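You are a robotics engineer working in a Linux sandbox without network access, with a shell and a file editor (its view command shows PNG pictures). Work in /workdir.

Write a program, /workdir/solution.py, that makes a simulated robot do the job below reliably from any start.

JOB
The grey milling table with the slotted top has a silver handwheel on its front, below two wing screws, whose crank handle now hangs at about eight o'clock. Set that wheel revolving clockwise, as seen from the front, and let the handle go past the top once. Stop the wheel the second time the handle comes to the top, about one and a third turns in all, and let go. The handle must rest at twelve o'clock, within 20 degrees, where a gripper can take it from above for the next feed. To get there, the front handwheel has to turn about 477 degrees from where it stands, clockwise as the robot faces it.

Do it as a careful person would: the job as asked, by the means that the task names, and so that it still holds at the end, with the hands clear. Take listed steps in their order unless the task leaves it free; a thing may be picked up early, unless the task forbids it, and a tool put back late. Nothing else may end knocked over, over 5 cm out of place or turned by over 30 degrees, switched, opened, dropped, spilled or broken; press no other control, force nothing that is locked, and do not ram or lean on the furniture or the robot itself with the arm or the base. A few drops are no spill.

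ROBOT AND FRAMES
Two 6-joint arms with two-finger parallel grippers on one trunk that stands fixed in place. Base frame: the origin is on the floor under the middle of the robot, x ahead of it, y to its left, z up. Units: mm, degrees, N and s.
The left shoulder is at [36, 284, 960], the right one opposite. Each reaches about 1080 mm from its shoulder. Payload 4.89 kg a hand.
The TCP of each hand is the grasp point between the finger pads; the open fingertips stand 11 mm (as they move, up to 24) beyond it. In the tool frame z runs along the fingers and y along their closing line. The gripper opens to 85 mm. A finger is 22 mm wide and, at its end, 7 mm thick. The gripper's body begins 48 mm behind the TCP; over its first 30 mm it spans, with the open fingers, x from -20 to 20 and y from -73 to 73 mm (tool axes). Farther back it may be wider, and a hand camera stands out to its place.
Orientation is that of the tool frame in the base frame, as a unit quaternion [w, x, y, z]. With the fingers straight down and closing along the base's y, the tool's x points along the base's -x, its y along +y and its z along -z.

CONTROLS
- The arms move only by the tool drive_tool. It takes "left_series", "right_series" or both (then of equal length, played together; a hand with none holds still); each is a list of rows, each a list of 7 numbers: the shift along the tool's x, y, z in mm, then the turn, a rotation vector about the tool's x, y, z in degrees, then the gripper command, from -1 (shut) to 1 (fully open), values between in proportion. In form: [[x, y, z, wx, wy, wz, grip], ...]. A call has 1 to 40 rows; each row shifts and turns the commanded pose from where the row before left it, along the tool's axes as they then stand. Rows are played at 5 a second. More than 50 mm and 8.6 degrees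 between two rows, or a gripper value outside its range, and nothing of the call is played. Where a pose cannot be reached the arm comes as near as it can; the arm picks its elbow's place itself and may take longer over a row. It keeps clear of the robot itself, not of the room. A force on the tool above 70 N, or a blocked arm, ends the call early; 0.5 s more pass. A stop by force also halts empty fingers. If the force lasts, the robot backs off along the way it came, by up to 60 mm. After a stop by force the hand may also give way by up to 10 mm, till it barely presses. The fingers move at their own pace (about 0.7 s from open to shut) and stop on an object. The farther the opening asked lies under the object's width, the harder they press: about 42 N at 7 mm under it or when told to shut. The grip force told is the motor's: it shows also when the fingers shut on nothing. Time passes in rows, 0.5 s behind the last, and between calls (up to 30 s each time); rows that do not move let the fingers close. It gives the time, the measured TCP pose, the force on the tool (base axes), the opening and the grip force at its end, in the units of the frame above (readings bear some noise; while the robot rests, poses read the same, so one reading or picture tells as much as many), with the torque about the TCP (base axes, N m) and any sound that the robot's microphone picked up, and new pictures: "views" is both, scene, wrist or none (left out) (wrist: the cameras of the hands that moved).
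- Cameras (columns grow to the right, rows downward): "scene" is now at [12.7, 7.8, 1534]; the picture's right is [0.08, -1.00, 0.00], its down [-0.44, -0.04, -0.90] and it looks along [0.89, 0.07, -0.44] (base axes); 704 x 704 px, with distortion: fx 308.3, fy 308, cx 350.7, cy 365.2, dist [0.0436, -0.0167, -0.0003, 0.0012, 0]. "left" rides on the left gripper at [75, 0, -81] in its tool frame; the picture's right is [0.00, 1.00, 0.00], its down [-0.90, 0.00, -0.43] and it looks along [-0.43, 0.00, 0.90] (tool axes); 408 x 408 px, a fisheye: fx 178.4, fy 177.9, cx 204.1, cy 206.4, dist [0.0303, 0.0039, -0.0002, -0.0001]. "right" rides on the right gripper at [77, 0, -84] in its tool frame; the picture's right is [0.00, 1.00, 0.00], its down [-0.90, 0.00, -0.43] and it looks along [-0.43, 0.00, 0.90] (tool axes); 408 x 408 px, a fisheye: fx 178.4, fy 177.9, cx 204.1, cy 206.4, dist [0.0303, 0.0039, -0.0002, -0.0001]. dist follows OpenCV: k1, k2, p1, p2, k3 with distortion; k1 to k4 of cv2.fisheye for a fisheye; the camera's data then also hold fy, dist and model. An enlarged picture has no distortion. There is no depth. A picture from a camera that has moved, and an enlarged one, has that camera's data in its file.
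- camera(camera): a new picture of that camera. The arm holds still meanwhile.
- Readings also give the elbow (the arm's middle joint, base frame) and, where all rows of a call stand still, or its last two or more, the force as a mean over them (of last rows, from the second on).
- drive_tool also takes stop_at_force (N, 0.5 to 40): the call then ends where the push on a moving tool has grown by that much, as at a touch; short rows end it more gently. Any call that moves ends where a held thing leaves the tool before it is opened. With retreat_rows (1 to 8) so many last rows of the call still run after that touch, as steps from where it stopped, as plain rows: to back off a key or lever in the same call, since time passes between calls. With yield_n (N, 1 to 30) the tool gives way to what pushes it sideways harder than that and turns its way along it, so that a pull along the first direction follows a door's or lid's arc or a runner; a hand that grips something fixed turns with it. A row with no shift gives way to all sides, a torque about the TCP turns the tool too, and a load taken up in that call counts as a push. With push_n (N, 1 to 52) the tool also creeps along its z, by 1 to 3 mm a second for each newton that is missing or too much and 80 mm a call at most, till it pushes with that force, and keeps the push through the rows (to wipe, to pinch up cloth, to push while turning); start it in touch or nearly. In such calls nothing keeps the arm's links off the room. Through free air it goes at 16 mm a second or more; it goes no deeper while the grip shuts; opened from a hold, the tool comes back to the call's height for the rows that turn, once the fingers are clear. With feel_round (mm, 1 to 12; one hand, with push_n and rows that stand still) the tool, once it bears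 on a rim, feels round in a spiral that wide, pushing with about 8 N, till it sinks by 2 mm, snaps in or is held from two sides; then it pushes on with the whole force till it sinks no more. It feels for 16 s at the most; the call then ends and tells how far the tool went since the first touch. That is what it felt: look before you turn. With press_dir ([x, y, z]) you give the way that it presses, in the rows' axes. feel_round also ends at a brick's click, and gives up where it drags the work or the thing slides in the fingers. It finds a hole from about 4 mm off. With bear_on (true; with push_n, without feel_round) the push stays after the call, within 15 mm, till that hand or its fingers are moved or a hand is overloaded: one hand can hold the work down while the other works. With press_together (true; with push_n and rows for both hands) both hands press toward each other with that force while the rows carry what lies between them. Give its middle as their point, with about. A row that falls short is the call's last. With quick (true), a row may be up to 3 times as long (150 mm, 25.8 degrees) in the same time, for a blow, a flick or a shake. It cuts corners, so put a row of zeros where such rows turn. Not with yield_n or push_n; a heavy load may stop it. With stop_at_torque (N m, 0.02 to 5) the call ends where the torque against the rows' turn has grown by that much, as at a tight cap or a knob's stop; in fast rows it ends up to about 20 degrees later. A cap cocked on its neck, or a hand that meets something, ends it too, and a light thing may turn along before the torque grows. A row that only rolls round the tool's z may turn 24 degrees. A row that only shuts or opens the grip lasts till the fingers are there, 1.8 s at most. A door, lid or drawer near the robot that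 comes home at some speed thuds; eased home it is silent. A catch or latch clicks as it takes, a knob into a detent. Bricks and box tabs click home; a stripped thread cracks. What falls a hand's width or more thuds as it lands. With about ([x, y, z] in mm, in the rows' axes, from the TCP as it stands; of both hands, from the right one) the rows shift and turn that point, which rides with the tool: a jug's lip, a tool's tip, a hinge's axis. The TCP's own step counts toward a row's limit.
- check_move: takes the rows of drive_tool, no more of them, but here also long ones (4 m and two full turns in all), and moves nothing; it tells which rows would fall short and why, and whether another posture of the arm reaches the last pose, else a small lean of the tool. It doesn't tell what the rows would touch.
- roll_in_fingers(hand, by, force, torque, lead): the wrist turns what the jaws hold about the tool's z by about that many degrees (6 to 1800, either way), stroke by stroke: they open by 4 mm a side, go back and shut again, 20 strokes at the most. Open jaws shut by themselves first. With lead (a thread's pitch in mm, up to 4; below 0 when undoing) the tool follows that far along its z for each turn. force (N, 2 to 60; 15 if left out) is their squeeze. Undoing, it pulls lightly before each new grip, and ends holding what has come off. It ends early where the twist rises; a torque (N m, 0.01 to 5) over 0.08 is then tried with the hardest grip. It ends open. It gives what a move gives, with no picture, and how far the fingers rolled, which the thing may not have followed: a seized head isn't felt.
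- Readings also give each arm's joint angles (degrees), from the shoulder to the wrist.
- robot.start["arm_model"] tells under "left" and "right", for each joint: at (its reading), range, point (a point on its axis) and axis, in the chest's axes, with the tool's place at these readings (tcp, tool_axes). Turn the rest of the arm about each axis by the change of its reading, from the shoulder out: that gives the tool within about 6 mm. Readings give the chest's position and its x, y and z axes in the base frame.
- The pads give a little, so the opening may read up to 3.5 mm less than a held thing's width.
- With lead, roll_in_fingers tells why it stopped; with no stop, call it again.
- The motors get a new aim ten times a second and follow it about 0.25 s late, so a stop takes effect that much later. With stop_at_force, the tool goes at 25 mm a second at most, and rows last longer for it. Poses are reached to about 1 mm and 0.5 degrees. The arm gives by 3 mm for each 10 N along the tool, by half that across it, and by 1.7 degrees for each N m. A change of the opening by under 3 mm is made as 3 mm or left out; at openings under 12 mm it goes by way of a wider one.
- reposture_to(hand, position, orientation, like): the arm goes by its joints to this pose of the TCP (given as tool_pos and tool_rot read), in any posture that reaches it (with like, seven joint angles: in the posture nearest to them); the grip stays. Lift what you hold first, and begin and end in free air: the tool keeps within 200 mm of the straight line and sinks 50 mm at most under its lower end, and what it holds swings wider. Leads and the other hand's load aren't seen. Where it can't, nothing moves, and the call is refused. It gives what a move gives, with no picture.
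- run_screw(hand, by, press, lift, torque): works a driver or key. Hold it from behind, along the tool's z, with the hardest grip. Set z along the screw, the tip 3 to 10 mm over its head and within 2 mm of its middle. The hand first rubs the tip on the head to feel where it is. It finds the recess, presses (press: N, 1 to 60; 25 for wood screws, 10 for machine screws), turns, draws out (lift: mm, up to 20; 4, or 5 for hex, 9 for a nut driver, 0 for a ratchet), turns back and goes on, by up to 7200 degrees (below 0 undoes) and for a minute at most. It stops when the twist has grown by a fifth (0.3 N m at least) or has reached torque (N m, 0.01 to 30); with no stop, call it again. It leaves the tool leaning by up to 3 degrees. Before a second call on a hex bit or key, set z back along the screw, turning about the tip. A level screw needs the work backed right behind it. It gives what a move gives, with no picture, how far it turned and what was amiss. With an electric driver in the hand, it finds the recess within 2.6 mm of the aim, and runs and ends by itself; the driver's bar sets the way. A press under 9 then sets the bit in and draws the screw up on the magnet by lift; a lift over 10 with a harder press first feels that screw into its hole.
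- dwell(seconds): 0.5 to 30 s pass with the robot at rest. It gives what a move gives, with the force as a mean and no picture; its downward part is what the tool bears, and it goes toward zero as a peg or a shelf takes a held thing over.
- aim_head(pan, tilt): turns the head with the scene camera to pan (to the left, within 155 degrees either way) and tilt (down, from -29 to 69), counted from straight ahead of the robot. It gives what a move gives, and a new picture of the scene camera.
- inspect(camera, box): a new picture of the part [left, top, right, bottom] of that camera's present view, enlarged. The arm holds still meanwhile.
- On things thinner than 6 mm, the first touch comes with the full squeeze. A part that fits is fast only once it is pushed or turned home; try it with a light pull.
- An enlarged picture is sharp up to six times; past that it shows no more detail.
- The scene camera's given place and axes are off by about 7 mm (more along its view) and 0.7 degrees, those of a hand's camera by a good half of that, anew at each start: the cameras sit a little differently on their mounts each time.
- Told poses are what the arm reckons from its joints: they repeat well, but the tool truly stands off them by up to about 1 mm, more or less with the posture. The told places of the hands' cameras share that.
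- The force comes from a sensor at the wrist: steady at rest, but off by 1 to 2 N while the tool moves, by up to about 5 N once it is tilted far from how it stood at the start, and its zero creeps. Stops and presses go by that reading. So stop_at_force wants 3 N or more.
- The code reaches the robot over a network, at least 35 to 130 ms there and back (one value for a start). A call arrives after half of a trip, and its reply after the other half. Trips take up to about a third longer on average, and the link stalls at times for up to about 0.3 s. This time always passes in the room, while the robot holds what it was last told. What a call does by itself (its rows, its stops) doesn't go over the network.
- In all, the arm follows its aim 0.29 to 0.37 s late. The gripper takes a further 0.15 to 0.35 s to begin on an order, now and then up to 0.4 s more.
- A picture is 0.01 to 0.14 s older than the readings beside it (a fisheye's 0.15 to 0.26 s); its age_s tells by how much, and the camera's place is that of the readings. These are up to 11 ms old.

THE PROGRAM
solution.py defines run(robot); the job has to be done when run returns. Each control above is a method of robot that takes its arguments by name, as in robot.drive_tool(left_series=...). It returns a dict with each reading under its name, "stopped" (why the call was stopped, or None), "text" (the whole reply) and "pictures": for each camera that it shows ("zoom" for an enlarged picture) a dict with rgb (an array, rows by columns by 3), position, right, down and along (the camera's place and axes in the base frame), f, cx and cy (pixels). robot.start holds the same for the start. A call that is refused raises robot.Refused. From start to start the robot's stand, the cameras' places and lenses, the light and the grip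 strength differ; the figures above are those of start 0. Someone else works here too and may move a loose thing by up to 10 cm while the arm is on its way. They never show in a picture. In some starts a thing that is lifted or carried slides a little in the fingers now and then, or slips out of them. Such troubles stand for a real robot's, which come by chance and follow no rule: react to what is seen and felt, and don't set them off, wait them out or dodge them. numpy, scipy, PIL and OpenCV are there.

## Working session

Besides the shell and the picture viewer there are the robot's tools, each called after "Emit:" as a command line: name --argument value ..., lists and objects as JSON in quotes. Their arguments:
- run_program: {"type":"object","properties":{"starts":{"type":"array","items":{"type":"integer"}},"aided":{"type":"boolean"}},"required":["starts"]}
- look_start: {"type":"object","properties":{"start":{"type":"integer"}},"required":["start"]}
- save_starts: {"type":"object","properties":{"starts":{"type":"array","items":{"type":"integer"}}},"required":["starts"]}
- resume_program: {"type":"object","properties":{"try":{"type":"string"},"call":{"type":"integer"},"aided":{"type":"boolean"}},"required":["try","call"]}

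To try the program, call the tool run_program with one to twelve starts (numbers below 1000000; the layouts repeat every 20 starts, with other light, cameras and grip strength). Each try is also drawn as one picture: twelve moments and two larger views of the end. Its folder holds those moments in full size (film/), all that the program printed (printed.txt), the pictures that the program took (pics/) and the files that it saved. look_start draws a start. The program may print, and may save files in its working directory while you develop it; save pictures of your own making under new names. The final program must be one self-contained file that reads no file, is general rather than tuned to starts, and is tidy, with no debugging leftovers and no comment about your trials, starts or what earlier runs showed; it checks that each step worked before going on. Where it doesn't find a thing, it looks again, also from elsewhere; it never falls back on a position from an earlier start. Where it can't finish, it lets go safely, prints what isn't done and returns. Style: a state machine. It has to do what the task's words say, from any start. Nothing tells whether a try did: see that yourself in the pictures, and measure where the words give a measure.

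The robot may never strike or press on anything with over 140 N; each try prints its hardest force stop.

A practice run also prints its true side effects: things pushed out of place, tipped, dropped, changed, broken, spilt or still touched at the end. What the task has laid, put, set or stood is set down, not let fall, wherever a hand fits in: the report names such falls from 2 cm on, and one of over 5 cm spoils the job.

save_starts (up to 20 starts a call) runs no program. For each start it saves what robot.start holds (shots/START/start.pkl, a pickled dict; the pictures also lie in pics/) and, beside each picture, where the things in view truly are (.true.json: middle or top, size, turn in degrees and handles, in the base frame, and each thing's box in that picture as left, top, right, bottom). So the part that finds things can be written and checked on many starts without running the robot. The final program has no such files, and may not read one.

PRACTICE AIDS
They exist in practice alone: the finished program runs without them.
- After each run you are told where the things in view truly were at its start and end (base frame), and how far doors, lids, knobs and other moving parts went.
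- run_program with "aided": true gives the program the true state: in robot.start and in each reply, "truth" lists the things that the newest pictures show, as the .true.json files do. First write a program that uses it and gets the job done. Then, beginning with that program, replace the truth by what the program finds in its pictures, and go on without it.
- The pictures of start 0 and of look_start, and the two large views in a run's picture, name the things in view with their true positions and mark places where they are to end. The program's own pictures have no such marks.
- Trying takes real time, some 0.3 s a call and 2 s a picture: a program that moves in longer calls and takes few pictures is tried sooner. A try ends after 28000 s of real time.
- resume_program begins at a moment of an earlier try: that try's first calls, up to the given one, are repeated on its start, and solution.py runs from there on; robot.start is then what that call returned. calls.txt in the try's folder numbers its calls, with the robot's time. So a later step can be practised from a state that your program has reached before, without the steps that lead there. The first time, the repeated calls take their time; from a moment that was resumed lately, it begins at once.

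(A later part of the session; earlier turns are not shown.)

View /workdir/dev/before_after.png

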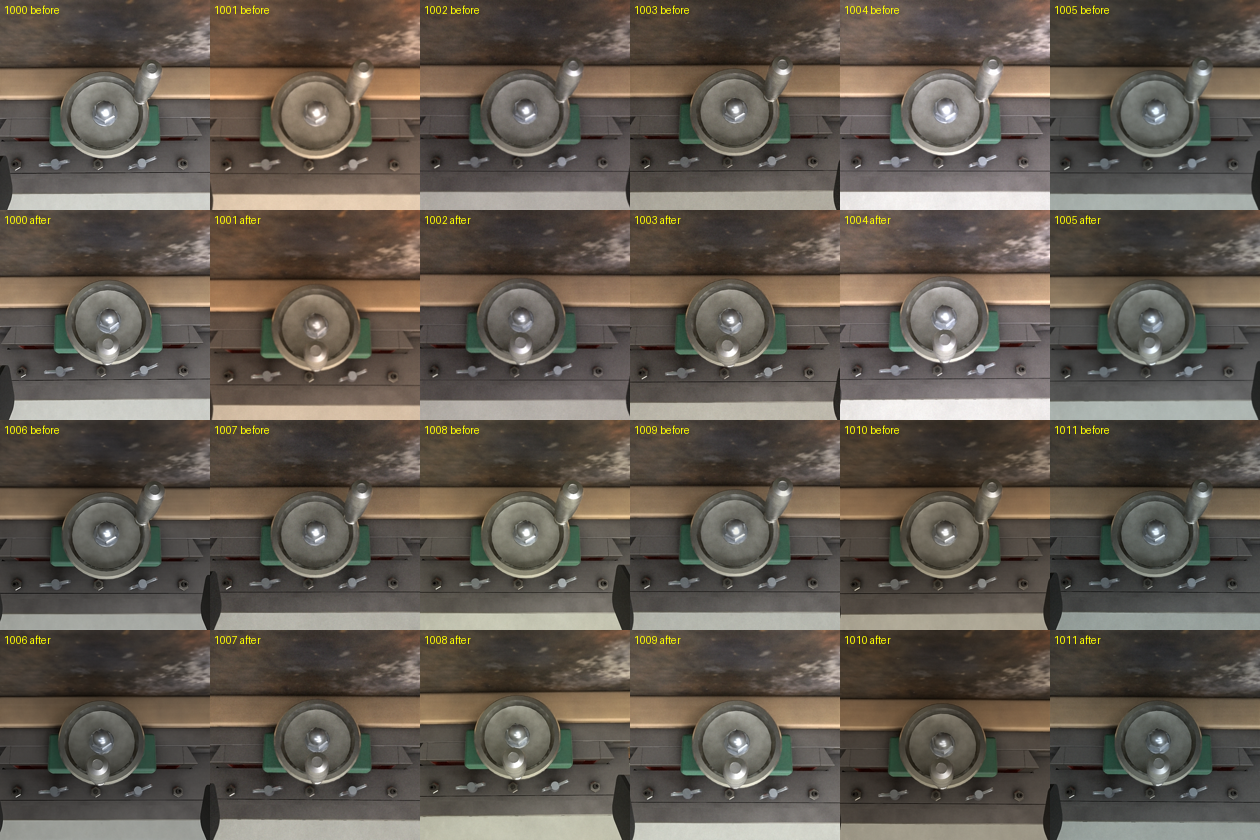

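Emit:
run_program --starts '[48213,91577,130462,277719,365084,420951,538326,604798,712235,853640,907173,999956]' --aided false

```text
start 48213: the program ran to its end; ended at 67 s after 30 calls; force stops 0; side effects: none; picture: runs/012_start48213/film.png
truly, at the start (base frame, mm): front handwheel middle [797.0, -89.0, 946.0], turned to -0.1 degrees (shut 0.0, open 360.0); short clamp bolt middle [792.0, 316.0, 891.0], turned 77.0 degrees; flange nut middle [789.0, 300.0, 890.0], turned 77.0 degrees; short bolt's clamp plate middle [810.0, 332.0, 892.0], slid to 11.0 (shut 0.0, open 66.0); digital caliper middle [811.0, 253.0, 884.0], turned -156.0 degrees; small plastic bag middle [856.0, 441.0, 883.0]; large brass washer middle [871.0, 394.0, 881.0], turned -90.0 degrees; caliper slider middle [886.0, 275.0, 889.0], slid to 0.0 (shut 0.0, open 150.0); flange nut middle [870.0, 198.0, 895.0], turned -70.0 degrees; long bolt's clamp plate middle [880.0, 201.0, 898.0], slid to 31.5 (shut 0.0, open 76.0); long clamp bolt middle [877.0, 200.0, 896.0], turned -70.0 degrees; spanner middle [928.0, 334.0, 884.0], turned -22.0 degrees; pink grinding wheel middle [921.0, 479.0, 940.0], turned to -0.0 degrees (shut 0.0, open 360.0); abrasive disc middle [924.0, 404.0, 885.0], turned -90.0 degrees; spanner middle [946.0, 361.0, 884.0], turned -14.0 degrees; long-nose pliers middle [966.0, 317.0, 893.0], turned -22.0 degrees
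truly, at the end (base frame, mm): front handwheel middle [797.0, -88.0, 946.0], turned to 472.6 degrees (shut 0.0, open 360.0); short clamp bolt middle [792.0, 316.0, 891.0], turned 77.0 degrees; flange nut middle [789.0, 300.0, 890.0], turned 77.0 degrees; short bolt's clamp plate middle [810.0, 332.0, 892.0], slid to 11.0 (shut 0.0, open 66.0); front handwheel grip middle [754.0, -89.0, 979.0], turned to 469.3 degrees (shut 0.0, open 360.0)
truly, parts that move: front handwheel turns from 0 (shut) to 360 (open) degrees: -0.1 at the start, -0.1 to 472.6 on the way, 472.6 at the end; short bolt's clamp plate slides from 0 (shut) to 66 (open) mm: 11 at the start, 11 to 11 on the way, 11 at the end; caliper slider slides from 0 (shut) to 150 (open) mm: 0 at the start, 0 to 0 on the way, 0 at the end; long bolt's clamp plate slides from 0 (shut) to 76 (open) mm: 31.5 at the start, 31.5 to 32 on the way, 32 at the end; pink grinding wheel turns from 0 (shut) to 360 (open) degrees: -0 at the start, -0 to -0 on the way, -0 at the end; front handwheel grip turns from 0 (shut) to 360 (open) degrees: 0 at the start, -2.1 to 469.4 on the way, 469.3 at the end; right wing screw turns from 0 (shut) to 180 (open) degrees: 0 at the start, 0 to 0 on the way, 0 at the end; left wing screw turns from 0 (shut) to 180 (open) degrees: 0 at the start, 0 to 0 on the way, 0 at the end
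Done: the wheel turned 472 degrees clockwise; its handle rests +0 degrees from twelve o'clock.

start 91577: the program ran to its end; ended at 68 s after 30 calls; force stops 0; side effects: none; picture: runs/012_start91577/film.png
truly, at the start (base frame, mm): front handwheel middle [797.0, -89.0, 946.0], turned to -0.1 degrees (shut 0.0, open 360.0); flange nut middle [789.0, 300.0, 890.0], turned 77.0 degrees; short clamp bolt middle [792.0, 316.0, 891.0], turned 77.0 degrees; short bolt's clamp plate middle [810.0, 332.0, 892.0], slid to 11.0 (shut 0.0, open 66.0); digital caliper middle [811.0, 253.0, 884.0], turned -156.0 degrees; small plastic bag middle [856.0, 441.0, 883.0]; caliper slider middle [886.0, 275.0, 889.0], slid to 0.0 (shut 0.0, open 150.0); flange nut middle [870.0, 198.0, 895.0], turned -70.0 degrees; long bolt's clamp plate middle [880.0, 201.0, 898.0], slid to 31.5 (shut 0.0, open 76.0); front handwheel grip middle [754.0, -58.0, 934.0], turned to 0.0 degrees (shut 0.0, open 360.0); long clamp bolt middle [877.0, 200.0, 896.0], turned -70.0 degrees; spanner middle [928.0, 334.0, 884.0], turned -22.0 degrees; pink grinding wheel middle [921.0, 479.0, 940.0], turned to -0.0 degrees (shut 0.0, open 360.0); abrasive disc middle [924.0, 404.0, 885.0], turned -90.0 degrees; spanner middle [946.0, 361.0, 884.0], turned -14.0 degrees; long-nose pliers middle [966.0, 317.0, 893.0], turned -22.0 degrees
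truly, at the end (base frame, mm): front handwheel middle [797.0, -89.0, 946.0], turned to 471.0 degrees (shut 0.0, open 360.0); short clamp bolt middle [792.0, 316.0, 891.0], turned 77.0 degrees; flange nut middle [789.0, 300.0, 890.0], turned 77.0 degrees; short bolt's clamp plate middle [810.0, 332.0, 892.0], slid to 11.0 (shut 0.0, open 66.0); front handwheel grip middle [754.0, -88.0, 979.0], turned to 470.5 degrees (shut 0.0, open 360.0)
truly, parts that move: front handwheel turns from 0 (shut) to 360 (open) degrees: -0.1 at the start, -0.3 to 471 on the way, 471 at the end; short bolt's clamp plate slides from 0 (shut) to 66 (open) mm: 11 at the start, 11 to 11 on the way, 11 at the end; caliper slider slides from 0 (shut) to 150 (open) mm: 0 at the start, 0 to 0 on the way, 0 at the end; long bolt's clamp plate slides from 0 (shut) to 76 (open) mm: 31.5 at the start, 31.5 to 32.1 on the way, 32.1 at the end; front handwheel grip turns from 0 (shut) to 360 (open) degrees: 0 at the start, -0.9 to 470.5 on the way, 470.5 at the end; pink grinding wheel turns from 0 (shut) to 360 (open) degrees: -0 at the start, -0 to -0 on the way, -0 at the end; right wing screw turns from 0 (shut) to 180 (open) degrees: 0 at the start, 0 to 0 on the way, 0 at the end; left wing screw turns from 0 (shut) to 180 (open) degrees: 0 at the start, 0 to 0 on the way, 0 at the end
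Done: the wheel turned 472 degrees clockwise; its handle rests -1 degrees from twelve o'clock.

start 130462: the program ran to its end; ended at 67 s after 30 calls; force stops 0; side effects: none; picture: runs/012_start130462/film.png
truly, at the start (base frame, mm): front handwheel middle [797.0, -89.0, 946.0], turned to -0.1 degrees (shut 0.0, open 360.0); front handwheel grip middle [754.0, -58.0, 934.0], turned to 0.0 degrees (shut 0.0, open 360.0); right wing screw middle [863.0, -141.0, 981.0], turned to 0.0 degrees (shut 0.0, open 180.0); left wing screw middle [863.0, -50.0, 981.0], turned to 0.0 degrees (shut 0.0, open 180.0); flange nut middle [789.0, 300.0, 890.0], turned 77.0 degrees; short clamp bolt middle [792.0, 316.0, 891.0], turned 77.0 degrees; digital caliper middle [811.0, 253.0, 884.0], turned -156.0 degrees; long board middle [887.0, -146.0, 897.0], turned -90.0 degrees; short bolt's clamp plate middle [810.0, 331.0, 892.0], slid to 11.0 (shut 0.0, open 66.0); flange nut middle [870.0, 198.0, 895.0], turned -70.0 degrees; long bolt's clamp plate middle [880.0, 201.0, 898.0], slid to 31.5 (shut 0.0, open 76.0); long clamp bolt middle [877.0, 200.0, 896.0], turned -70.0 degrees; caliper slider middle [886.0, 275.0, 889.0], slid to 0.0 (shut 0.0, open 150.0); slotted table middle [965.0, -112.0, 995.0], slid to -0.0 (shut -95.0, open 115.0); cross slide table middle [943.0, -95.0, 940.0], turned -90.0 degrees; saddle middle [964.0, -95.0, 966.0], slid to -0.0 (shut -25.0, open 75.0)
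truly, at the end (base frame, mm): front handwheel middle [797.0, -89.0, 946.0], turned to 473.3 degrees (shut 0.0, open 360.0); short clamp bolt middle [792.0, 316.0, 891.0], turned 77.0 degrees; flange nut middle [789.0, 300.0, 890.0], turned 77.0 degrees; short bolt's clamp plate middle [810.0, 331.0, 892.0], slid to 11.0 (shut 0.0, open 66.0); front handwheel grip middle [754.0, -90.0, 979.0], turned to 472.4 degrees (shut 0.0, open 360.0)
truly, parts that move: front handwheel turns from 0 (shut) to 360 (open) degrees: -0.1 at the start, -0.1 to 473.3 on the way, 473.3 at the end; front handwheel grip turns from 0 (shut) to 360 (open) degrees: 0 at the start, -0.7 to 472.4 on the way, 472.4 at the end; right wing screw turns from 0 (shut) to 180 (open) degrees: 0 at the start, 0 to 0 on the way, 0 at the end; left wing screw turns from 0 (shut) to 180 (open) degrees: 0 at the start, 0 to 0 on the way, 0 at the end; short bolt's clamp plate slides from 0 (shut) to 66 (open) mm: 11 at the start, 11 to 11 on the way, 11 at the end; long bolt's clamp plate slides from 0 (shut) to 76 (open) mm: 31.5 at the start, 31.5 to 32 on the way, 32 at the end; caliper slider slides from 0 (shut) to 150 (open) mm: 0 at the start, 0 to 0 on the way, 0 at the end; slotted table slides from -95 (shut) to 115 (open) mm: -0 at the start, -0 to -0 on the way, -0 at the end
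Done: the wheel turned 472 degrees clockwise; its handle rests +0 degrees from twelve o'clock.

start 277719: the program ran to its end; ended at 67 s after 30 calls; force stops 0; side effects: none; picture: runs/012_start277719/film.png
truly, at the start (base frame, mm): front handwheel middle [797.0, -89.0, 946.0], turned to -0.1 degrees (shut 0.0, open 360.0); front handwheel grip middle [754.0, -58.0, 934.0], turned to 0.0 degrees (shut 0.0, open 360.0); flange nut middle [789.0, 300.0, 890.0], turned 77.0 degrees; right wing screw middle [863.0, -141.0, 981.0], turned to 0.0 degrees (shut 0.0, open 180.0); short clamp bolt middle [792.0, 316.0, 891.0], turned 77.0 degrees; digital caliper middle [811.0, 253.0, 884.0], turned -156.0 degrees; short bolt's clamp plate middle [810.0, 331.0, 892.0], slid to 11.0 (shut 0.0, open 66.0); left wing screw middle [863.0, -50.0, 981.0], turned to 0.0 degrees (shut 0.0, open 180.0); flange nut middle [870.0, 198.0, 895.0], turned -70.0 degrees; long bolt's clamp plate middle [880.0, 201.0, 898.0], slid to 31.5 (shut 0.0, open 76.0); long clamp bolt middle [877.0, 200.0, 896.0], turned -70.0 degrees; long board middle [887.0, -146.0, 897.0], turned -90.0 degrees; caliper slider middle [886.0, 275.0, 889.0], slid to 0.0 (shut 0.0, open 150.0)
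truly, at the end (base frame, mm): front handwheel middle [797.0, -89.0, 946.0], turned to 472.6 degrees (shut 0.0, open 360.0); short clamp bolt middle [792.0, 316.0, 891.0], turned 77.0 degrees; flange nut middle [789.0, 300.0, 890.0], turned 77.0 degrees; short bolt's clamp plate middle [810.0, 331.0, 892.0], slid to 11.0 (shut 0.0, open 66.0); front handwheel grip middle [754.0, -89.0, 979.0], turned to 465.6 degrees (shut 0.0, open 360.0)
truly, parts that move: front handwheel turns from 0 (shut) to 360 (open) degrees: -0.1 at the start, -0.1 to 472.6 on the way, 472.6 at the end; front handwheel grip turns from 0 (shut) to 360 (open) degrees: 0 at the start, -5 to 465.6 on the way, 465.6 at the end; right wing screw turns from 0 (shut) to 180 (open) degrees: 0 at the start, 0 to 0 on the way, 0 at the end; short bolt's clamp plate slides from 0 (shut) to 66 (open) mm: 11 at the start, 11 to 11 on the way, 11 at the end; left wing screw turns from 0 (shut) to 180 (open) degrees: 0 at the start, 0 to 0 on the way, 0 at the end; long bolt's clamp plate slides from 0 (shut) to 76 (open) mm: 31.5 at the start, 31.5 to 32 on the way, 32 at the end; caliper slider slides from 0 (shut) to 150 (open) mm: 0 at the start, 0 to 0 on the way, 0 at the end; slotted table slides from -95 (shut) to 115 (open) mm: -0 at the start, -0 to -0 on the way, -0 at the end
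Done: the wheel turned 472 degrees clockwise; its handle rests +0 degrees from twelve o'clock.

start 365084: the program ran to its end; ended at 67 s after 30 calls; force stops 0; side effects: none; picture: runs/012_start365084/film.png
truly, at the start (base frame, mm): front handwheel middle [747.0, -89.0, 946.0], turned to -0.1 degrees (shut 0.0, open 360.0); front handwheel grip middle [704.0, -58.0, 934.0], turned to 0.0 degrees (shut 0.0, open 360.0); right wing screw middle [813.0, -141.0, 981.0], turned to 0.0 degrees (shut 0.0, open 180.0); flange nut middle [739.0, 300.0, 890.0], turned 77.0 degrees; short clamp bolt middle [742.0, 316.0, 891.0], turned 77.0 degrees; left wing screw middle [813.0, -50.0, 981.0], turned to 0.0 degrees (shut 0.0, open 180.0); short bolt's clamp plate middle [760.0, 331.0, 892.0], slid to 11.0 (shut 0.0, open 66.0); digital caliper middle [761.0, 253.0, 884.0], turned -156.0 degrees; flange nut middle [820.0, 198.0, 895.0], turned -70.0 degrees; long board middle [837.0, -146.0, 897.0], turned -90.0 degrees; long bolt's clamp plate middle [830.0, 201.0, 898.0], slid to 31.5 (shut 0.0, open 76.0); long clamp bolt middle [827.0, 200.0, 896.0], turned -70.0 degrees; caliper slider middle [836.0, 275.0, 889.0], slid to 0.0 (shut 0.0, open 150.0); slotted table middle [915.0, -112.0, 995.0], slid to -0.0 (shut -95.0, open 115.0); large brass washer middle [821.0, 394.0, 881.0], turned -90.0 degrees
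truly, at the end (base frame, mm): front handwheel middle [747.0, -89.0, 946.0], turned to 473.5 degrees (shut 0.0, open 360.0); short clamp bolt middle [742.0, 316.0, 891.0], turned 77.0 degrees; flange nut middle [739.0, 300.0, 890.0], turned 77.0 degrees; short bolt's clamp plate middle [760.0, 331.0, 892.0], slid to 11.0 (shut 0.0, open 66.0); front handwheel grip middle [704.0, -90.0, 979.0], turned to 470.7 degrees (shut 0.0, open 360.0); digital caliper middle [761.0, 253.0, 884.0], turned -156.0 degrees; small plastic bag middle [806.0, 441.0, 883.0]; small engine muffler middle [715.0, -632.0, 903.0], turned -118.0 degrees; grinder switch middle [786.0, 575.0, 905.0], turned to -12.0 degrees (shut -12.0, open 12.0)
truly, parts that move: front handwheel turns from 0 (shut) to 360 (open) degrees: -0.1 at the start, -0.1 to 473.5 on the way, 473.5 at the end; front handwheel grip turns from 0 (shut) to 360 (open) degrees: 0 at the start, -2.2 to 470.7 on the way, 470.7 at the end; right wing screw turns from 0 (shut) to 180 (open) degrees: 0 at the start, 0 to 0 on the way, 0 at the end; left wing screw turns from 0 (shut) to 180 (open) degrees: 0 at the start, 0 to 0 on the way, 0 at the end; short bolt's clamp plate slides from 0 (shut) to 66 (open) mm: 11 at the start, 11 to 11 on the way, 11 at the end; long bolt's clamp plate slides from 0 (shut) to 76 (open) mm: 31.5 at the start, 31.5 to 32 on the way, 32 at the end; caliper slider slides from 0 (shut) to 150 (open) mm: 0 at the start, 0 to 0 on the way, 0 at the end; slotted table slides from -95 (shut) to 115 (open) mm: -0 at the start, -0 to -0 on the way, -0 at the end
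Done: the wheel turned 473 degrees clockwise; its handle rests +1 degrees from twelve o'clock.

start 420951: the program ran to its end; ended at 68 s after 30 calls; force stops 0; side effects: none; picture: runs/012_start420951/film.png
truly, at the start (base frame, mm): front handwheel middle [797.0, -89.0, 946.0], turned to -0.1 degrees (shut 0.0, open 360.0); short clamp bolt middle [792.0, 316.0, 891.0], turned 77.0 degrees; flange nut middle [789.0, 300.0, 890.0], turned 77.0 degrees; short bolt's clamp plate middle [810.0, 331.0, 892.0], slid to 11.0 (shut 0.0, open 66.0); small plastic bag middle [856.0, 441.0, 883.0]; digital caliper middle [811.0, 253.0, 884.0], turned -156.0 degrees; front handwheel grip middle [754.0, -58.0, 934.0], turned to 0.0 degrees (shut 0.0, open 360.0); right wing screw middle [863.0, -141.0, 981.0], turned to 0.0 degrees (shut 0.0, open 180.0); caliper slider middle [886.0, 275.0, 889.0], slid to 0.0 (shut 0.0, open 150.0); pink grinding wheel middle [921.0, 479.0, 940.0], turned to -0.0 degrees (shut 0.0, open 360.0); grinder switch middle [836.0, 575.0, 905.0], turned to -12.0 degrees (shut -12.0, open 12.0); spanner middle [928.0, 334.0, 884.0], turned -22.0 degrees; flange nut middle [870.0, 198.0, 895.0], turned -70.0 degrees; long bolt's clamp plate middle [880.0, 201.0, 898.0], slid to 31.5 (shut 0.0, open 76.0); abrasive disc middle [924.0, 404.0, 885.0], turned -90.0 degrees; long clamp bolt middle [877.0, 200.0, 896.0], turned -70.0 degrees
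truly, at the end (base frame, mm): front handwheel middle [797.0, -89.0, 946.0], turned to 471.1 degrees (shut 0.0, open 360.0); short clamp bolt middle [792.0, 316.0, 891.0], turned 77.0 degrees; flange nut middle [789.0, 300.0, 890.0], turned 77.0 degrees; short bolt's clamp plate middle [810.0, 331.0, 892.0], slid to 11.0 (shut 0.0, open 66.0); front handwheel grip middle [754.0, -88.0, 979.0], turned to 469.4 degrees (shut 0.0, open 360.0)
truly, parts that move: front handwheel turns from 0 (shut) to 360 (open) degrees: -0.1 at the start, -0.1 to 471.1 on the way, 471.1 at the end; short bolt's clamp plate slides from 0 (shut) to 66 (open) mm: 11 at the start, 11 to 11 on the way, 11 at the end; front handwheel grip turns from 0 (shut) to 360 (open) degrees: 0 at the start, -1.3 to 469.4 on the way, 469.4 at the end; right wing screw turns from 0 (shut) to 180 (open) degrees: 0 at the start, 0 to 0 on the way, 0 at the end; caliper slider slides from 0 (shut) to 150 (open) mm: 0 at the start, 0 to 0 on the way, 0 at the end; pink grinding wheel turns from 0 (shut) to 360 (open) degrees: -0 at the start, -0 to -0 on the way, -0 at the end; grinder switch turns from -12 (shut) to 12 (open) degrees: -12 at the start, -12 to -12 on the way, -12 at the end; long bolt's clamp plate slides from 0 (shut) to 76 (open) mm: 31.5 at the start, 31.5 to 32 on the way, 32 at the end
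Done: the wheel turned 471 degrees clockwise; its handle rests -1 degrees from twelve o'clock.

start 538326: the program ran to its end; ended at 65 s after 30 calls; force stops 0; side effects: none; picture: runs/012_start538326/film.png
truly, at the start (base frame, mm): front handwheel middle [797.0, -139.0, 946.0], turned to -0.1 degrees (shut 0.0, open 360.0); right wing screw middle [863.0, -191.0, 981.0], turned to 0.0 degrees (shut 0.0, open 180.0); front handwheel grip middle [754.0, -108.0, 934.0], turned to 0.0 degrees (shut 0.0, open 360.0); left wing screw middle [863.0, -100.0, 981.0], turned to 0.0 degrees (shut 0.0, open 180.0); long board middle [887.0, -196.0, 897.0], turned -90.0 degrees; flange nut middle [789.0, 250.0, 890.0], turned 77.0 degrees; short clamp bolt middle [792.0, 266.0, 891.0], turned 77.0 degrees; end handwheel middle [964.0, -428.0, 989.0], turned to 0.0 degrees (shut 0.0, open 360.0); short bolt's clamp plate middle [810.0, 281.0, 892.0], slid to 11.0 (shut 0.0, open 66.0); slotted table middle [965.0, -162.0, 995.0], slid to -0.0 (shut -95.0, open 115.0); digital caliper middle [811.0, 203.0, 884.0], turned -156.0 degrees; saddle middle [964.0, -145.0, 966.0], slid to -0.0 (shut -25.0, open 75.0); cross slide table middle [943.0, -145.0, 940.0], turned -90.0 degrees; flange nut middle [870.0, 148.0, 895.0], turned -70.0 degrees; wide bench drawer middle [891.0, -368.0, 768.0], slid to 0.0 (shut 0.0, open 300.0); long bolt's clamp plate middle [880.0, 151.0, 898.0], slid to 31.5 (shut 0.0, open 76.0)
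truly, at the end (base frame, mm): front handwheel middle [797.0, -139.0, 946.0], turned to 472.7 degrees (shut 0.0, open 360.0); front handwheel grip middle [754.0, -139.0, 979.0], turned to 465.9 degrees (shut 0.0, open 360.0); short clamp bolt middle [792.0, 266.0, 891.0], turned 77.0 degrees; flange nut middle [789.0, 250.0, 890.0], turned 77.0 degrees; short bolt's clamp plate middle [810.0, 281.0, 892.0], slid to 11.0 (shut 0.0, open 66.0)
truly, parts that move: front handwheel turns from 0 (shut) to 360 (open) degrees: -0.1 at the start, -0.1 to 472.7 on the way, 472.7 at the end; right wing screw turns from 0 (shut) to 180 (open) degrees: 0 at the start, 0 to 0 on the way, 0 at the end; front handwheel grip turns from 0 (shut) to 360 (open) degrees: 0 at the start, -4.6 to 466.1 on the way, 465.9 at the end; left wing screw turns from 0 (shut) to 180 (open) degrees: 0 at the start, 0 to 0 on the way, 0 at the end; end handwheel turns from 0 (shut) to 360 (open) degrees: 0 at the start, 0 to 0 on the way, 0 at the end; short bolt's clamp plate slides from 0 (shut) to 66 (open) mm: 11 at the start, 11 to 11 on the way, 11 at the end; slotted table slides from -95 (shut) to 115 (open) mm: -0 at the start, -0 to -0 on the way, -0 at the end; saddle slides from -25 (shut) to 75 (open) mm: -0 at the start, -0 to 3.9 on the way, 3.9 at the end
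Done: the wheel turned 471 degrees clockwise; its handle rests +0 degrees from twelve o'clock.

start 604798: the program ran to its end; ended at 67 s after 30 calls; force stops 0; side effects: none; picture: runs/012_start604798/film.png
truly, at the start (base frame, mm): front handwheel middle [797.0, -89.0, 946.0], turned to -0.1 degrees (shut 0.0, open 360.0); front handwheel grip middle [754.0, -58.0, 934.0], turned to 0.0 degrees (shut 0.0, open 360.0); right wing screw middle [863.0, -141.0, 981.0], turned to 0.0 degrees (shut 0.0, open 180.0); left wing screw middle [863.0, -50.0, 981.0], turned to 0.0 degrees (shut 0.0, open 180.0); long board middle [887.0, -146.0, 897.0], turned -90.0 degrees; flange nut middle [789.0, 300.0, 890.0], turned 77.0 degrees; short clamp bolt middle [792.0, 316.0, 891.0], turned 77.0 degrees; short bolt's clamp plate middle [810.0, 331.0, 892.0], slid to 11.0 (shut 0.0, open 66.0); slotted table middle [965.0, -112.0, 995.0], slid to -0.0 (shut -95.0, open 115.0); digital caliper middle [811.0, 253.0, 884.0], turned -156.0 degrees; cross slide table middle [943.0, -95.0, 940.0], turned -90.0 degrees; saddle middle [964.0, -95.0, 966.0], slid to -0.0 (shut -25.0, open 75.0); end handwheel middle [964.0, -378.0, 989.0], turned to 0.0 degrees (shut 0.0, open 360.0); wide bench drawer middle [891.0, -318.0, 768.0], slid to 0.0 (shut 0.0, open 300.0); flange nut middle [870.0, 198.0, 895.0], turned -70.0 degrees; long bolt's clamp plate middle [880.0, 201.0, 898.0], slid to 31.5 (shut 0.0, open 76.0)
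truly, at the end (base frame, mm): front handwheel middle [797.0, -89.0, 946.0], turned to 471.3 degrees (shut 0.0, open 360.0); short clamp bolt middle [792.0, 316.0, 891.0], turned 77.0 degrees; flange nut middle [789.0, 300.0, 890.0], turned 77.0 degrees; short bolt's clamp plate middle [810.0, 331.0, 892.0], slid to 11.0 (shut 0.0, open 66.0); front handwheel grip middle [754.0, -89.0, 979.0], turned to 471.4 degrees (shut 0.0, open 360.0)
truly, parts that move: front handwheel turns from 0 (shut) to 360 (open) degrees: -0.1 at the start, -0.1 to 471.3 on the way, 471.3 at the end; front handwheel grip turns from 0 (shut) to 360 (open) degrees: 0 at the start, 0 to 471.4 on the way, 471.4 at the end; right wing screw turns from 0 (shut) to 180 (open) degrees: 0 at the start, 0 to 0 on the way, 0 at the end; left wing screw turns from 0 (shut) to 180 (open) degrees: 0 at the start, 0 to 0 on the way, 0 at the end; short bolt's clamp plate slides from 0 (shut) to 66 (open) mm: 11 at the start, 11 to 11 on the way, 11 at the end; slotted table slides from -95 (shut) to 115 (open) mm: -0 at the start, -0 to -0 on the way, -0 at the end; saddle slides from -25 (shut) to 75 (open) mm: -0 at the start, -0 to 3.9 on the way, 3.9 at the end; end handwheel turns from 0 (shut) to 360 (open) degrees: 0 at the start, 0 to 0 on the way, 0 at the end
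Done: the wheel turned 471 degrees clockwise; its handle rests -1 degrees from twelve o'clock.

start 712235: the program ran to its end; ended at 66 s after 30 calls; force stops 0; side effects: none; picture: runs/012_start712235/film.png
truly, at the start (base frame, mm): front handwheel middle [797.0, -89.0, 946.0], turned to -0.1 degrees (shut 0.0, open 360.0); front handwheel grip middle [754.0, -58.0, 934.0], turned to 0.0 degrees (shut 0.0, open 360.0); right wing screw middle [863.0, -141.0, 981.0], turned to 0.0 degrees (shut 0.0, open 180.0); left wing screw middle [863.0, -50.0, 981.0], turned to 0.0 degrees (shut 0.0, open 180.0); long board middle [887.0, -146.0, 897.0], turned -90.0 degrees; flange nut middle [789.0, 300.0, 890.0], turned 77.0 degrees; slotted table middle [965.0, -112.0, 995.0], slid to -0.0 (shut -95.0, open 115.0); end handwheel middle [964.0, -378.0, 989.0], turned to 0.0 degrees (shut 0.0, open 360.0); short clamp bolt middle [792.0, 316.0, 891.0], turned 77.0 degrees; cross slide table middle [943.0, -95.0, 940.0], turned -90.0 degrees; saddle middle [964.0, -95.0, 966.0], slid to -0.0 (shut -25.0, open 75.0); short bolt's clamp plate middle [810.0, 331.0, 892.0], slid to 11.0 (shut 0.0, open 66.0); digital caliper middle [811.0, 253.0, 884.0], turned -156.0 degrees; wide bench drawer middle [891.0, -318.0, 768.0], slid to 0.0 (shut 0.0, open 300.0); flange nut middle [870.0, 198.0, 895.0], turned -70.0 degrees; mitred board middle [975.0, -68.0, 897.0], turned -90.0 degrees
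truly, at the end (base frame, mm): front handwheel middle [797.0, -89.0, 946.0], turned to 469.9 degrees (shut 0.0, open 360.0); short clamp bolt middle [792.0, 316.0, 891.0], turned 77.0 degrees; flange nut middle [789.0, 300.0, 890.0], turned 77.0 degrees; short bolt's clamp plate middle [810.0, 331.0, 892.0], slid to 11.0 (shut 0.0, open 66.0); front handwheel grip middle [754.0, -88.0, 979.0], turned to 469.2 degrees (shut 0.0, open 360.0)
truly, parts that move: front handwheel turns from 0 (shut) to 360 (open) degrees: -0.1 at the start, -0.1 to 469.9 on the way, 469.9 at the end; front handwheel grip turns from 0 (shut) to 360 (open) degrees: 0 at the start, -0.5 to 469.2 on the way, 469.2 at the end; right wing screw turns from 0 (shut) to 180 (open) degrees: 0 at the start, 0 to 0 on the way, 0 at the end; left wing screw turns from 0 (shut) to 180 (open) degrees: 0 at the start, 0 to 0 on the way, 0 at the end; slotted table slides from -95 (shut) to 115 (open) mm: -0 at the start, -0 to -0 on the way, -0 at the end; end handwheel turns from 0 (shut) to 360 (open) degrees: 0 at the start, 0 to 0 on the way, 0 at the end; saddle slides from -25 (shut) to 75 (open) mm: -0 at the start, -0 to 3.9 on the way, 3.9 at the end; short bolt's clamp plate slides from 0 (shut) to 66 (open) mm: 11 at the start, 11 to 11 on the way, 11 at the end
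Done: the wheel turned 469 degrees clockwise; its handle rests -3 degrees from twelve o'clock.

start 853640: the program ran to its end; ended at 67 s after 30 calls; force stops 0; side effects: none; picture: runs/012_start853640/film.png
truly, at the start (base frame, mm): front handwheel middle [797.0, -139.0, 946.0], turned to -0.1 degrees (shut 0.0, open 360.0); front handwheel grip middle [754.0, -108.0, 934.0], turned to 0.0 degrees (shut 0.0, open 360.0); right wing screw middle [863.0, -191.0, 981.0], turned to 0.0 degrees (shut 0.0, open 180.0); left wing screw middle [863.0, -100.0, 981.0], turned to 0.0 degrees (shut 0.0, open 180.0); flange nut middle [789.0, 250.0, 890.0], turned 77.0 degrees; short clamp bolt middle [792.0, 266.0, 891.0], turned 77.0 degrees; short bolt's clamp plate middle [810.0, 281.0, 892.0], slid to 11.0 (shut 0.0, open 66.0); long board middle [887.0, -196.0, 897.0], turned -90.0 degrees; digital caliper middle [811.0, 203.0, 884.0], turned -156.0 degrees; slotted table middle [965.0, -162.0, 995.0], slid to -0.0 (shut -95.0, open 115.0); saddle middle [964.0, -145.0, 966.0], slid to -0.0 (shut -25.0, open 75.0)
truly, at the end (base frame, mm): front handwheel middle [797.0, -139.0, 946.0], turned to 473.9 degrees (shut 0.0, open 360.0); front handwheel grip middle [754.0, -140.0, 979.0], turned to 472.2 degrees (shut 0.0, open 360.0); short clamp bolt middle [792.0, 266.0, 891.0], turned 77.0 degrees; flange nut middle [789.0, 250.0, 890.0], turned 77.0 degrees; short bolt's clamp plate middle [810.0, 281.0, 892.0], slid to 11.0 (shut 0.0, open 66.0)
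truly, parts that move: front handwheel turns from 0 (shut) to 360 (open) degrees: -0.1 at the start, -0.5 to 473.9 on the way, 473.9 at the end; front handwheel grip turns from 0 (shut) to 360 (open) degrees: 0 at the start, -1.9 to 472.3 on the way, 472.2 at the end; right wing screw turns from 0 (shut) to 180 (open) degrees: 0 at the start, 0 to 0 on the way, 0 at the end; left wing screw turns from 0 (shut) to 180 (open) degrees: 0 at the start, 0 to 0 on the way, 0 at the end; short bolt's clamp plate slides from 0 (shut) to 66 (open) mm: 11 at the start, 11 to 11 on the way, 11 at the end; slotted table slides from -95 (shut) to 115 (open) mm: -0 at the start, -0 to -0 on the way, -0 at the end; saddle slides from -25 (shut) to 75 (open) mm: -0 at the start, -0 to 3.9 on the way, 3.9 at the end; narrow bench drawer slides from 0 (shut) to 300 (open) mm: 0 at the start, 0 to 0 on the way, 0 at the end
Done: the wheel turned 474 degrees clockwise; its handle rests +2 degrees from twelve o'clock.

start 907173: the program ran to its end; ended at 69 s after 30 calls; force stops 0; side effects: none; picture: runs/012_start907173/film.png
truly, at the start (base frame, mm): front handwheel middle [797.0, -89.0, 946.0], turned to -0.1 degrees (shut 0.0, open 360.0); front handwheel grip middle [754.0, -58.0, 934.0], turned to 0.0 degrees (shut 0.0, open 360.0); flange nut middle [789.0, 300.0, 890.0], turned 77.0 degrees; short clamp bolt middle [792.0, 316.0, 891.0], turned 77.0 degrees; short bolt's clamp plate middle [810.0, 331.0, 892.0], slid to 11.0 (shut 0.0, open 66.0); digital caliper middle [811.0, 253.0, 884.0], turned -156.0 degrees; right wing screw middle [863.0, -141.0, 981.0], turned to 0.0 degrees (shut 0.0, open 180.0); left wing screw middle [863.0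, -50.0, 981.0], turned to 0.0 degrees (shut 0.0, open 180.0); flange nut middle [870.0, 198.0, 895.0], turned -70.0 degrees; long bolt's clamp plate middle [880.0, 201.0, 898.0], slid to 31.5 (shut 0.0, open 76.0); long clamp bolt middle [877.0, 200.0, 896.0], turned -70.0 degrees; caliper slider middle [886.0, 275.0, 889.0], slid to 0.0 (shut 0.0, open 150.0); long board middle [887.0, -146.0, 897.0], turned -90.0 degrees; small plastic bag middle [856.0, 441.0, 883.0]; spanner middle [928.0, 334.0, 884.0], turned -22.0 degrees
truly, at the end (base frame, mm): front handwheel middle [797.0, -89.0, 946.0], turned to 472.9 degrees (shut 0.0, open 360.0); short clamp bolt middle [792.0, 316.0, 891.0], turned 77.0 degrees; flange nut middle [789.0, 300.0, 890.0], turned 77.0 degrees; short bolt's clamp plate middle [810.0, 331.0, 892.0], slid to 11.0 (shut 0.0, open 66.0); front handwheel grip middle [754.0, -89.0, 979.0], turned to 472.5 degrees (shut 0.0, open 360.0)
truly, parts that move: front handwheel turns from 0 (shut) to 360 (open) degrees: -0.1 at the start, -0.3 to 472.9 on the way, 472.9 at the end; front handwheel grip turns from 0 (shut) to 360 (open) degrees: 0 at the start, -0.8 to 472.5 on the way, 472.5 at the end; short bolt's clamp plate slides from 0 (shut) to 66 (open) mm: 11 at the start, 11 to 11 on the way, 11 at the end; right wing screw turns from 0 (shut) to 180 (open) degrees: 0 at the start, 0 to 0 on the way, 0 at the end; left wing screw turns from 0 (shut) to 180 (open) degrees: 0 at the start, 0 to 0 on the way, 0 at the end; long bolt's clamp plate slides from 0 (shut) to 76 (open) mm: 31.5 at the start, 31.5 to 32.1 on the way, 32.1 at the end; caliper slider slides from 0 (shut) to 150 (open) mm: 0 at the start, 0 to 0 on the way, 0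 at the end; slotted table slides from -95 (shut) to 115 (open) mm: -0 at the start, -0 to -0 on the way, -0 at the end
Done: the wheel turned 473 degrees clockwise; its handle rests +1 degrees from twelve o'clock.

start 999956: the program ran to its end; ended at 65 s after 30 calls; force stops 0; side effects: none; picture: runs/012_start999956/film.png
truly, at the start (base frame, mm): front handwheel middle [797.0, -89.0, 946.0], turned to -0.1 degrees (shut 0.0, open 360.0); front handwheel grip middle [754.0, -58.0, 934.0], turned to 0.0 degrees (shut 0.0, open 360.0); right wing screw middle [864.0, -141.0, 981.0], turned to 0.0 degrees (shut 0.0, open 180.0); left wing screw middle [864.0, -50.0, 981.0], turned to 0.0 degrees (shut 0.0, open 180.0); flange nut middle [789.0, 300.0, 890.0], turned 77.0 degrees; short clamp bolt middle [792.0, 316.0, 891.0], turned 77.0 degrees; short bolt's clamp plate middle [810.0, 332.0, 892.0], slid to 11.0 (shut 0.0, open 66.0); long board middle [888.0, -146.0, 897.0], turned -90.0 degrees; digital caliper middle [811.0, 253.0, 884.0], turned -156.0 degrees
truly, at the end (base frame, mm): front handwheel middle [797.0, -88.0, 946.0], turned to 472.6 degrees (shut 0.0, open 360.0); short clamp bolt middle [792.0, 316.0, 891.0], turned 77.0 degrees; flange nut middle [789.0, 300.0, 890.0], turned 77.0 degrees; short bolt's clamp plate middle [810.0, 332.0, 892.0], slid to 11.0 (shut 0.0, open 66.0); front handwheel grip middle [754.0, -89.0, 979.0], turned to 471.2 degrees (shut 0.0, open 360.0)
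truly, parts that move: front handwheel turns from 0 (shut) to 360 (open) degrees: -0.1 at the start, -0.1 to 472.6 on the way, 472.6 at the end; front handwheel grip turns from 0 (shut) to 360 (open) degrees: 0 at the start, -1.3 to 471.2 on the way, 471.2 at the end; right wing screw turns from 0 (shut) to 180 (open) degrees: 0 at the start, 0 to 0 on the way, 0 at the end; left wing screw turns from 0 (shut) to 180 (open) degrees: 0 at the start, 0 to 0 on the way, 0 at the end; short bolt's clamp plate slides from 0 (shut) to 66 (open) mm: 11 at the start, 11 to 11 on the way, 11 at the end; slotted table slides from -95 (shut) to 115 (open) mm: -0 at the start, -0 to -0 on the way, -0 at the end; saddle slides from -25 (shut) to 75 (open) mm: -0 at the start, -0 to 3.9 on the way, 3.9 at the end; narrow bench drawer slides from 0 (shut) to 300 (open) mm: 0 at the start, 0 to 0 on the way, 0 at the end
Done: the wheel turned 472 degrees clockwise; its handle rests +0 degrees from twelve o'clock.
```

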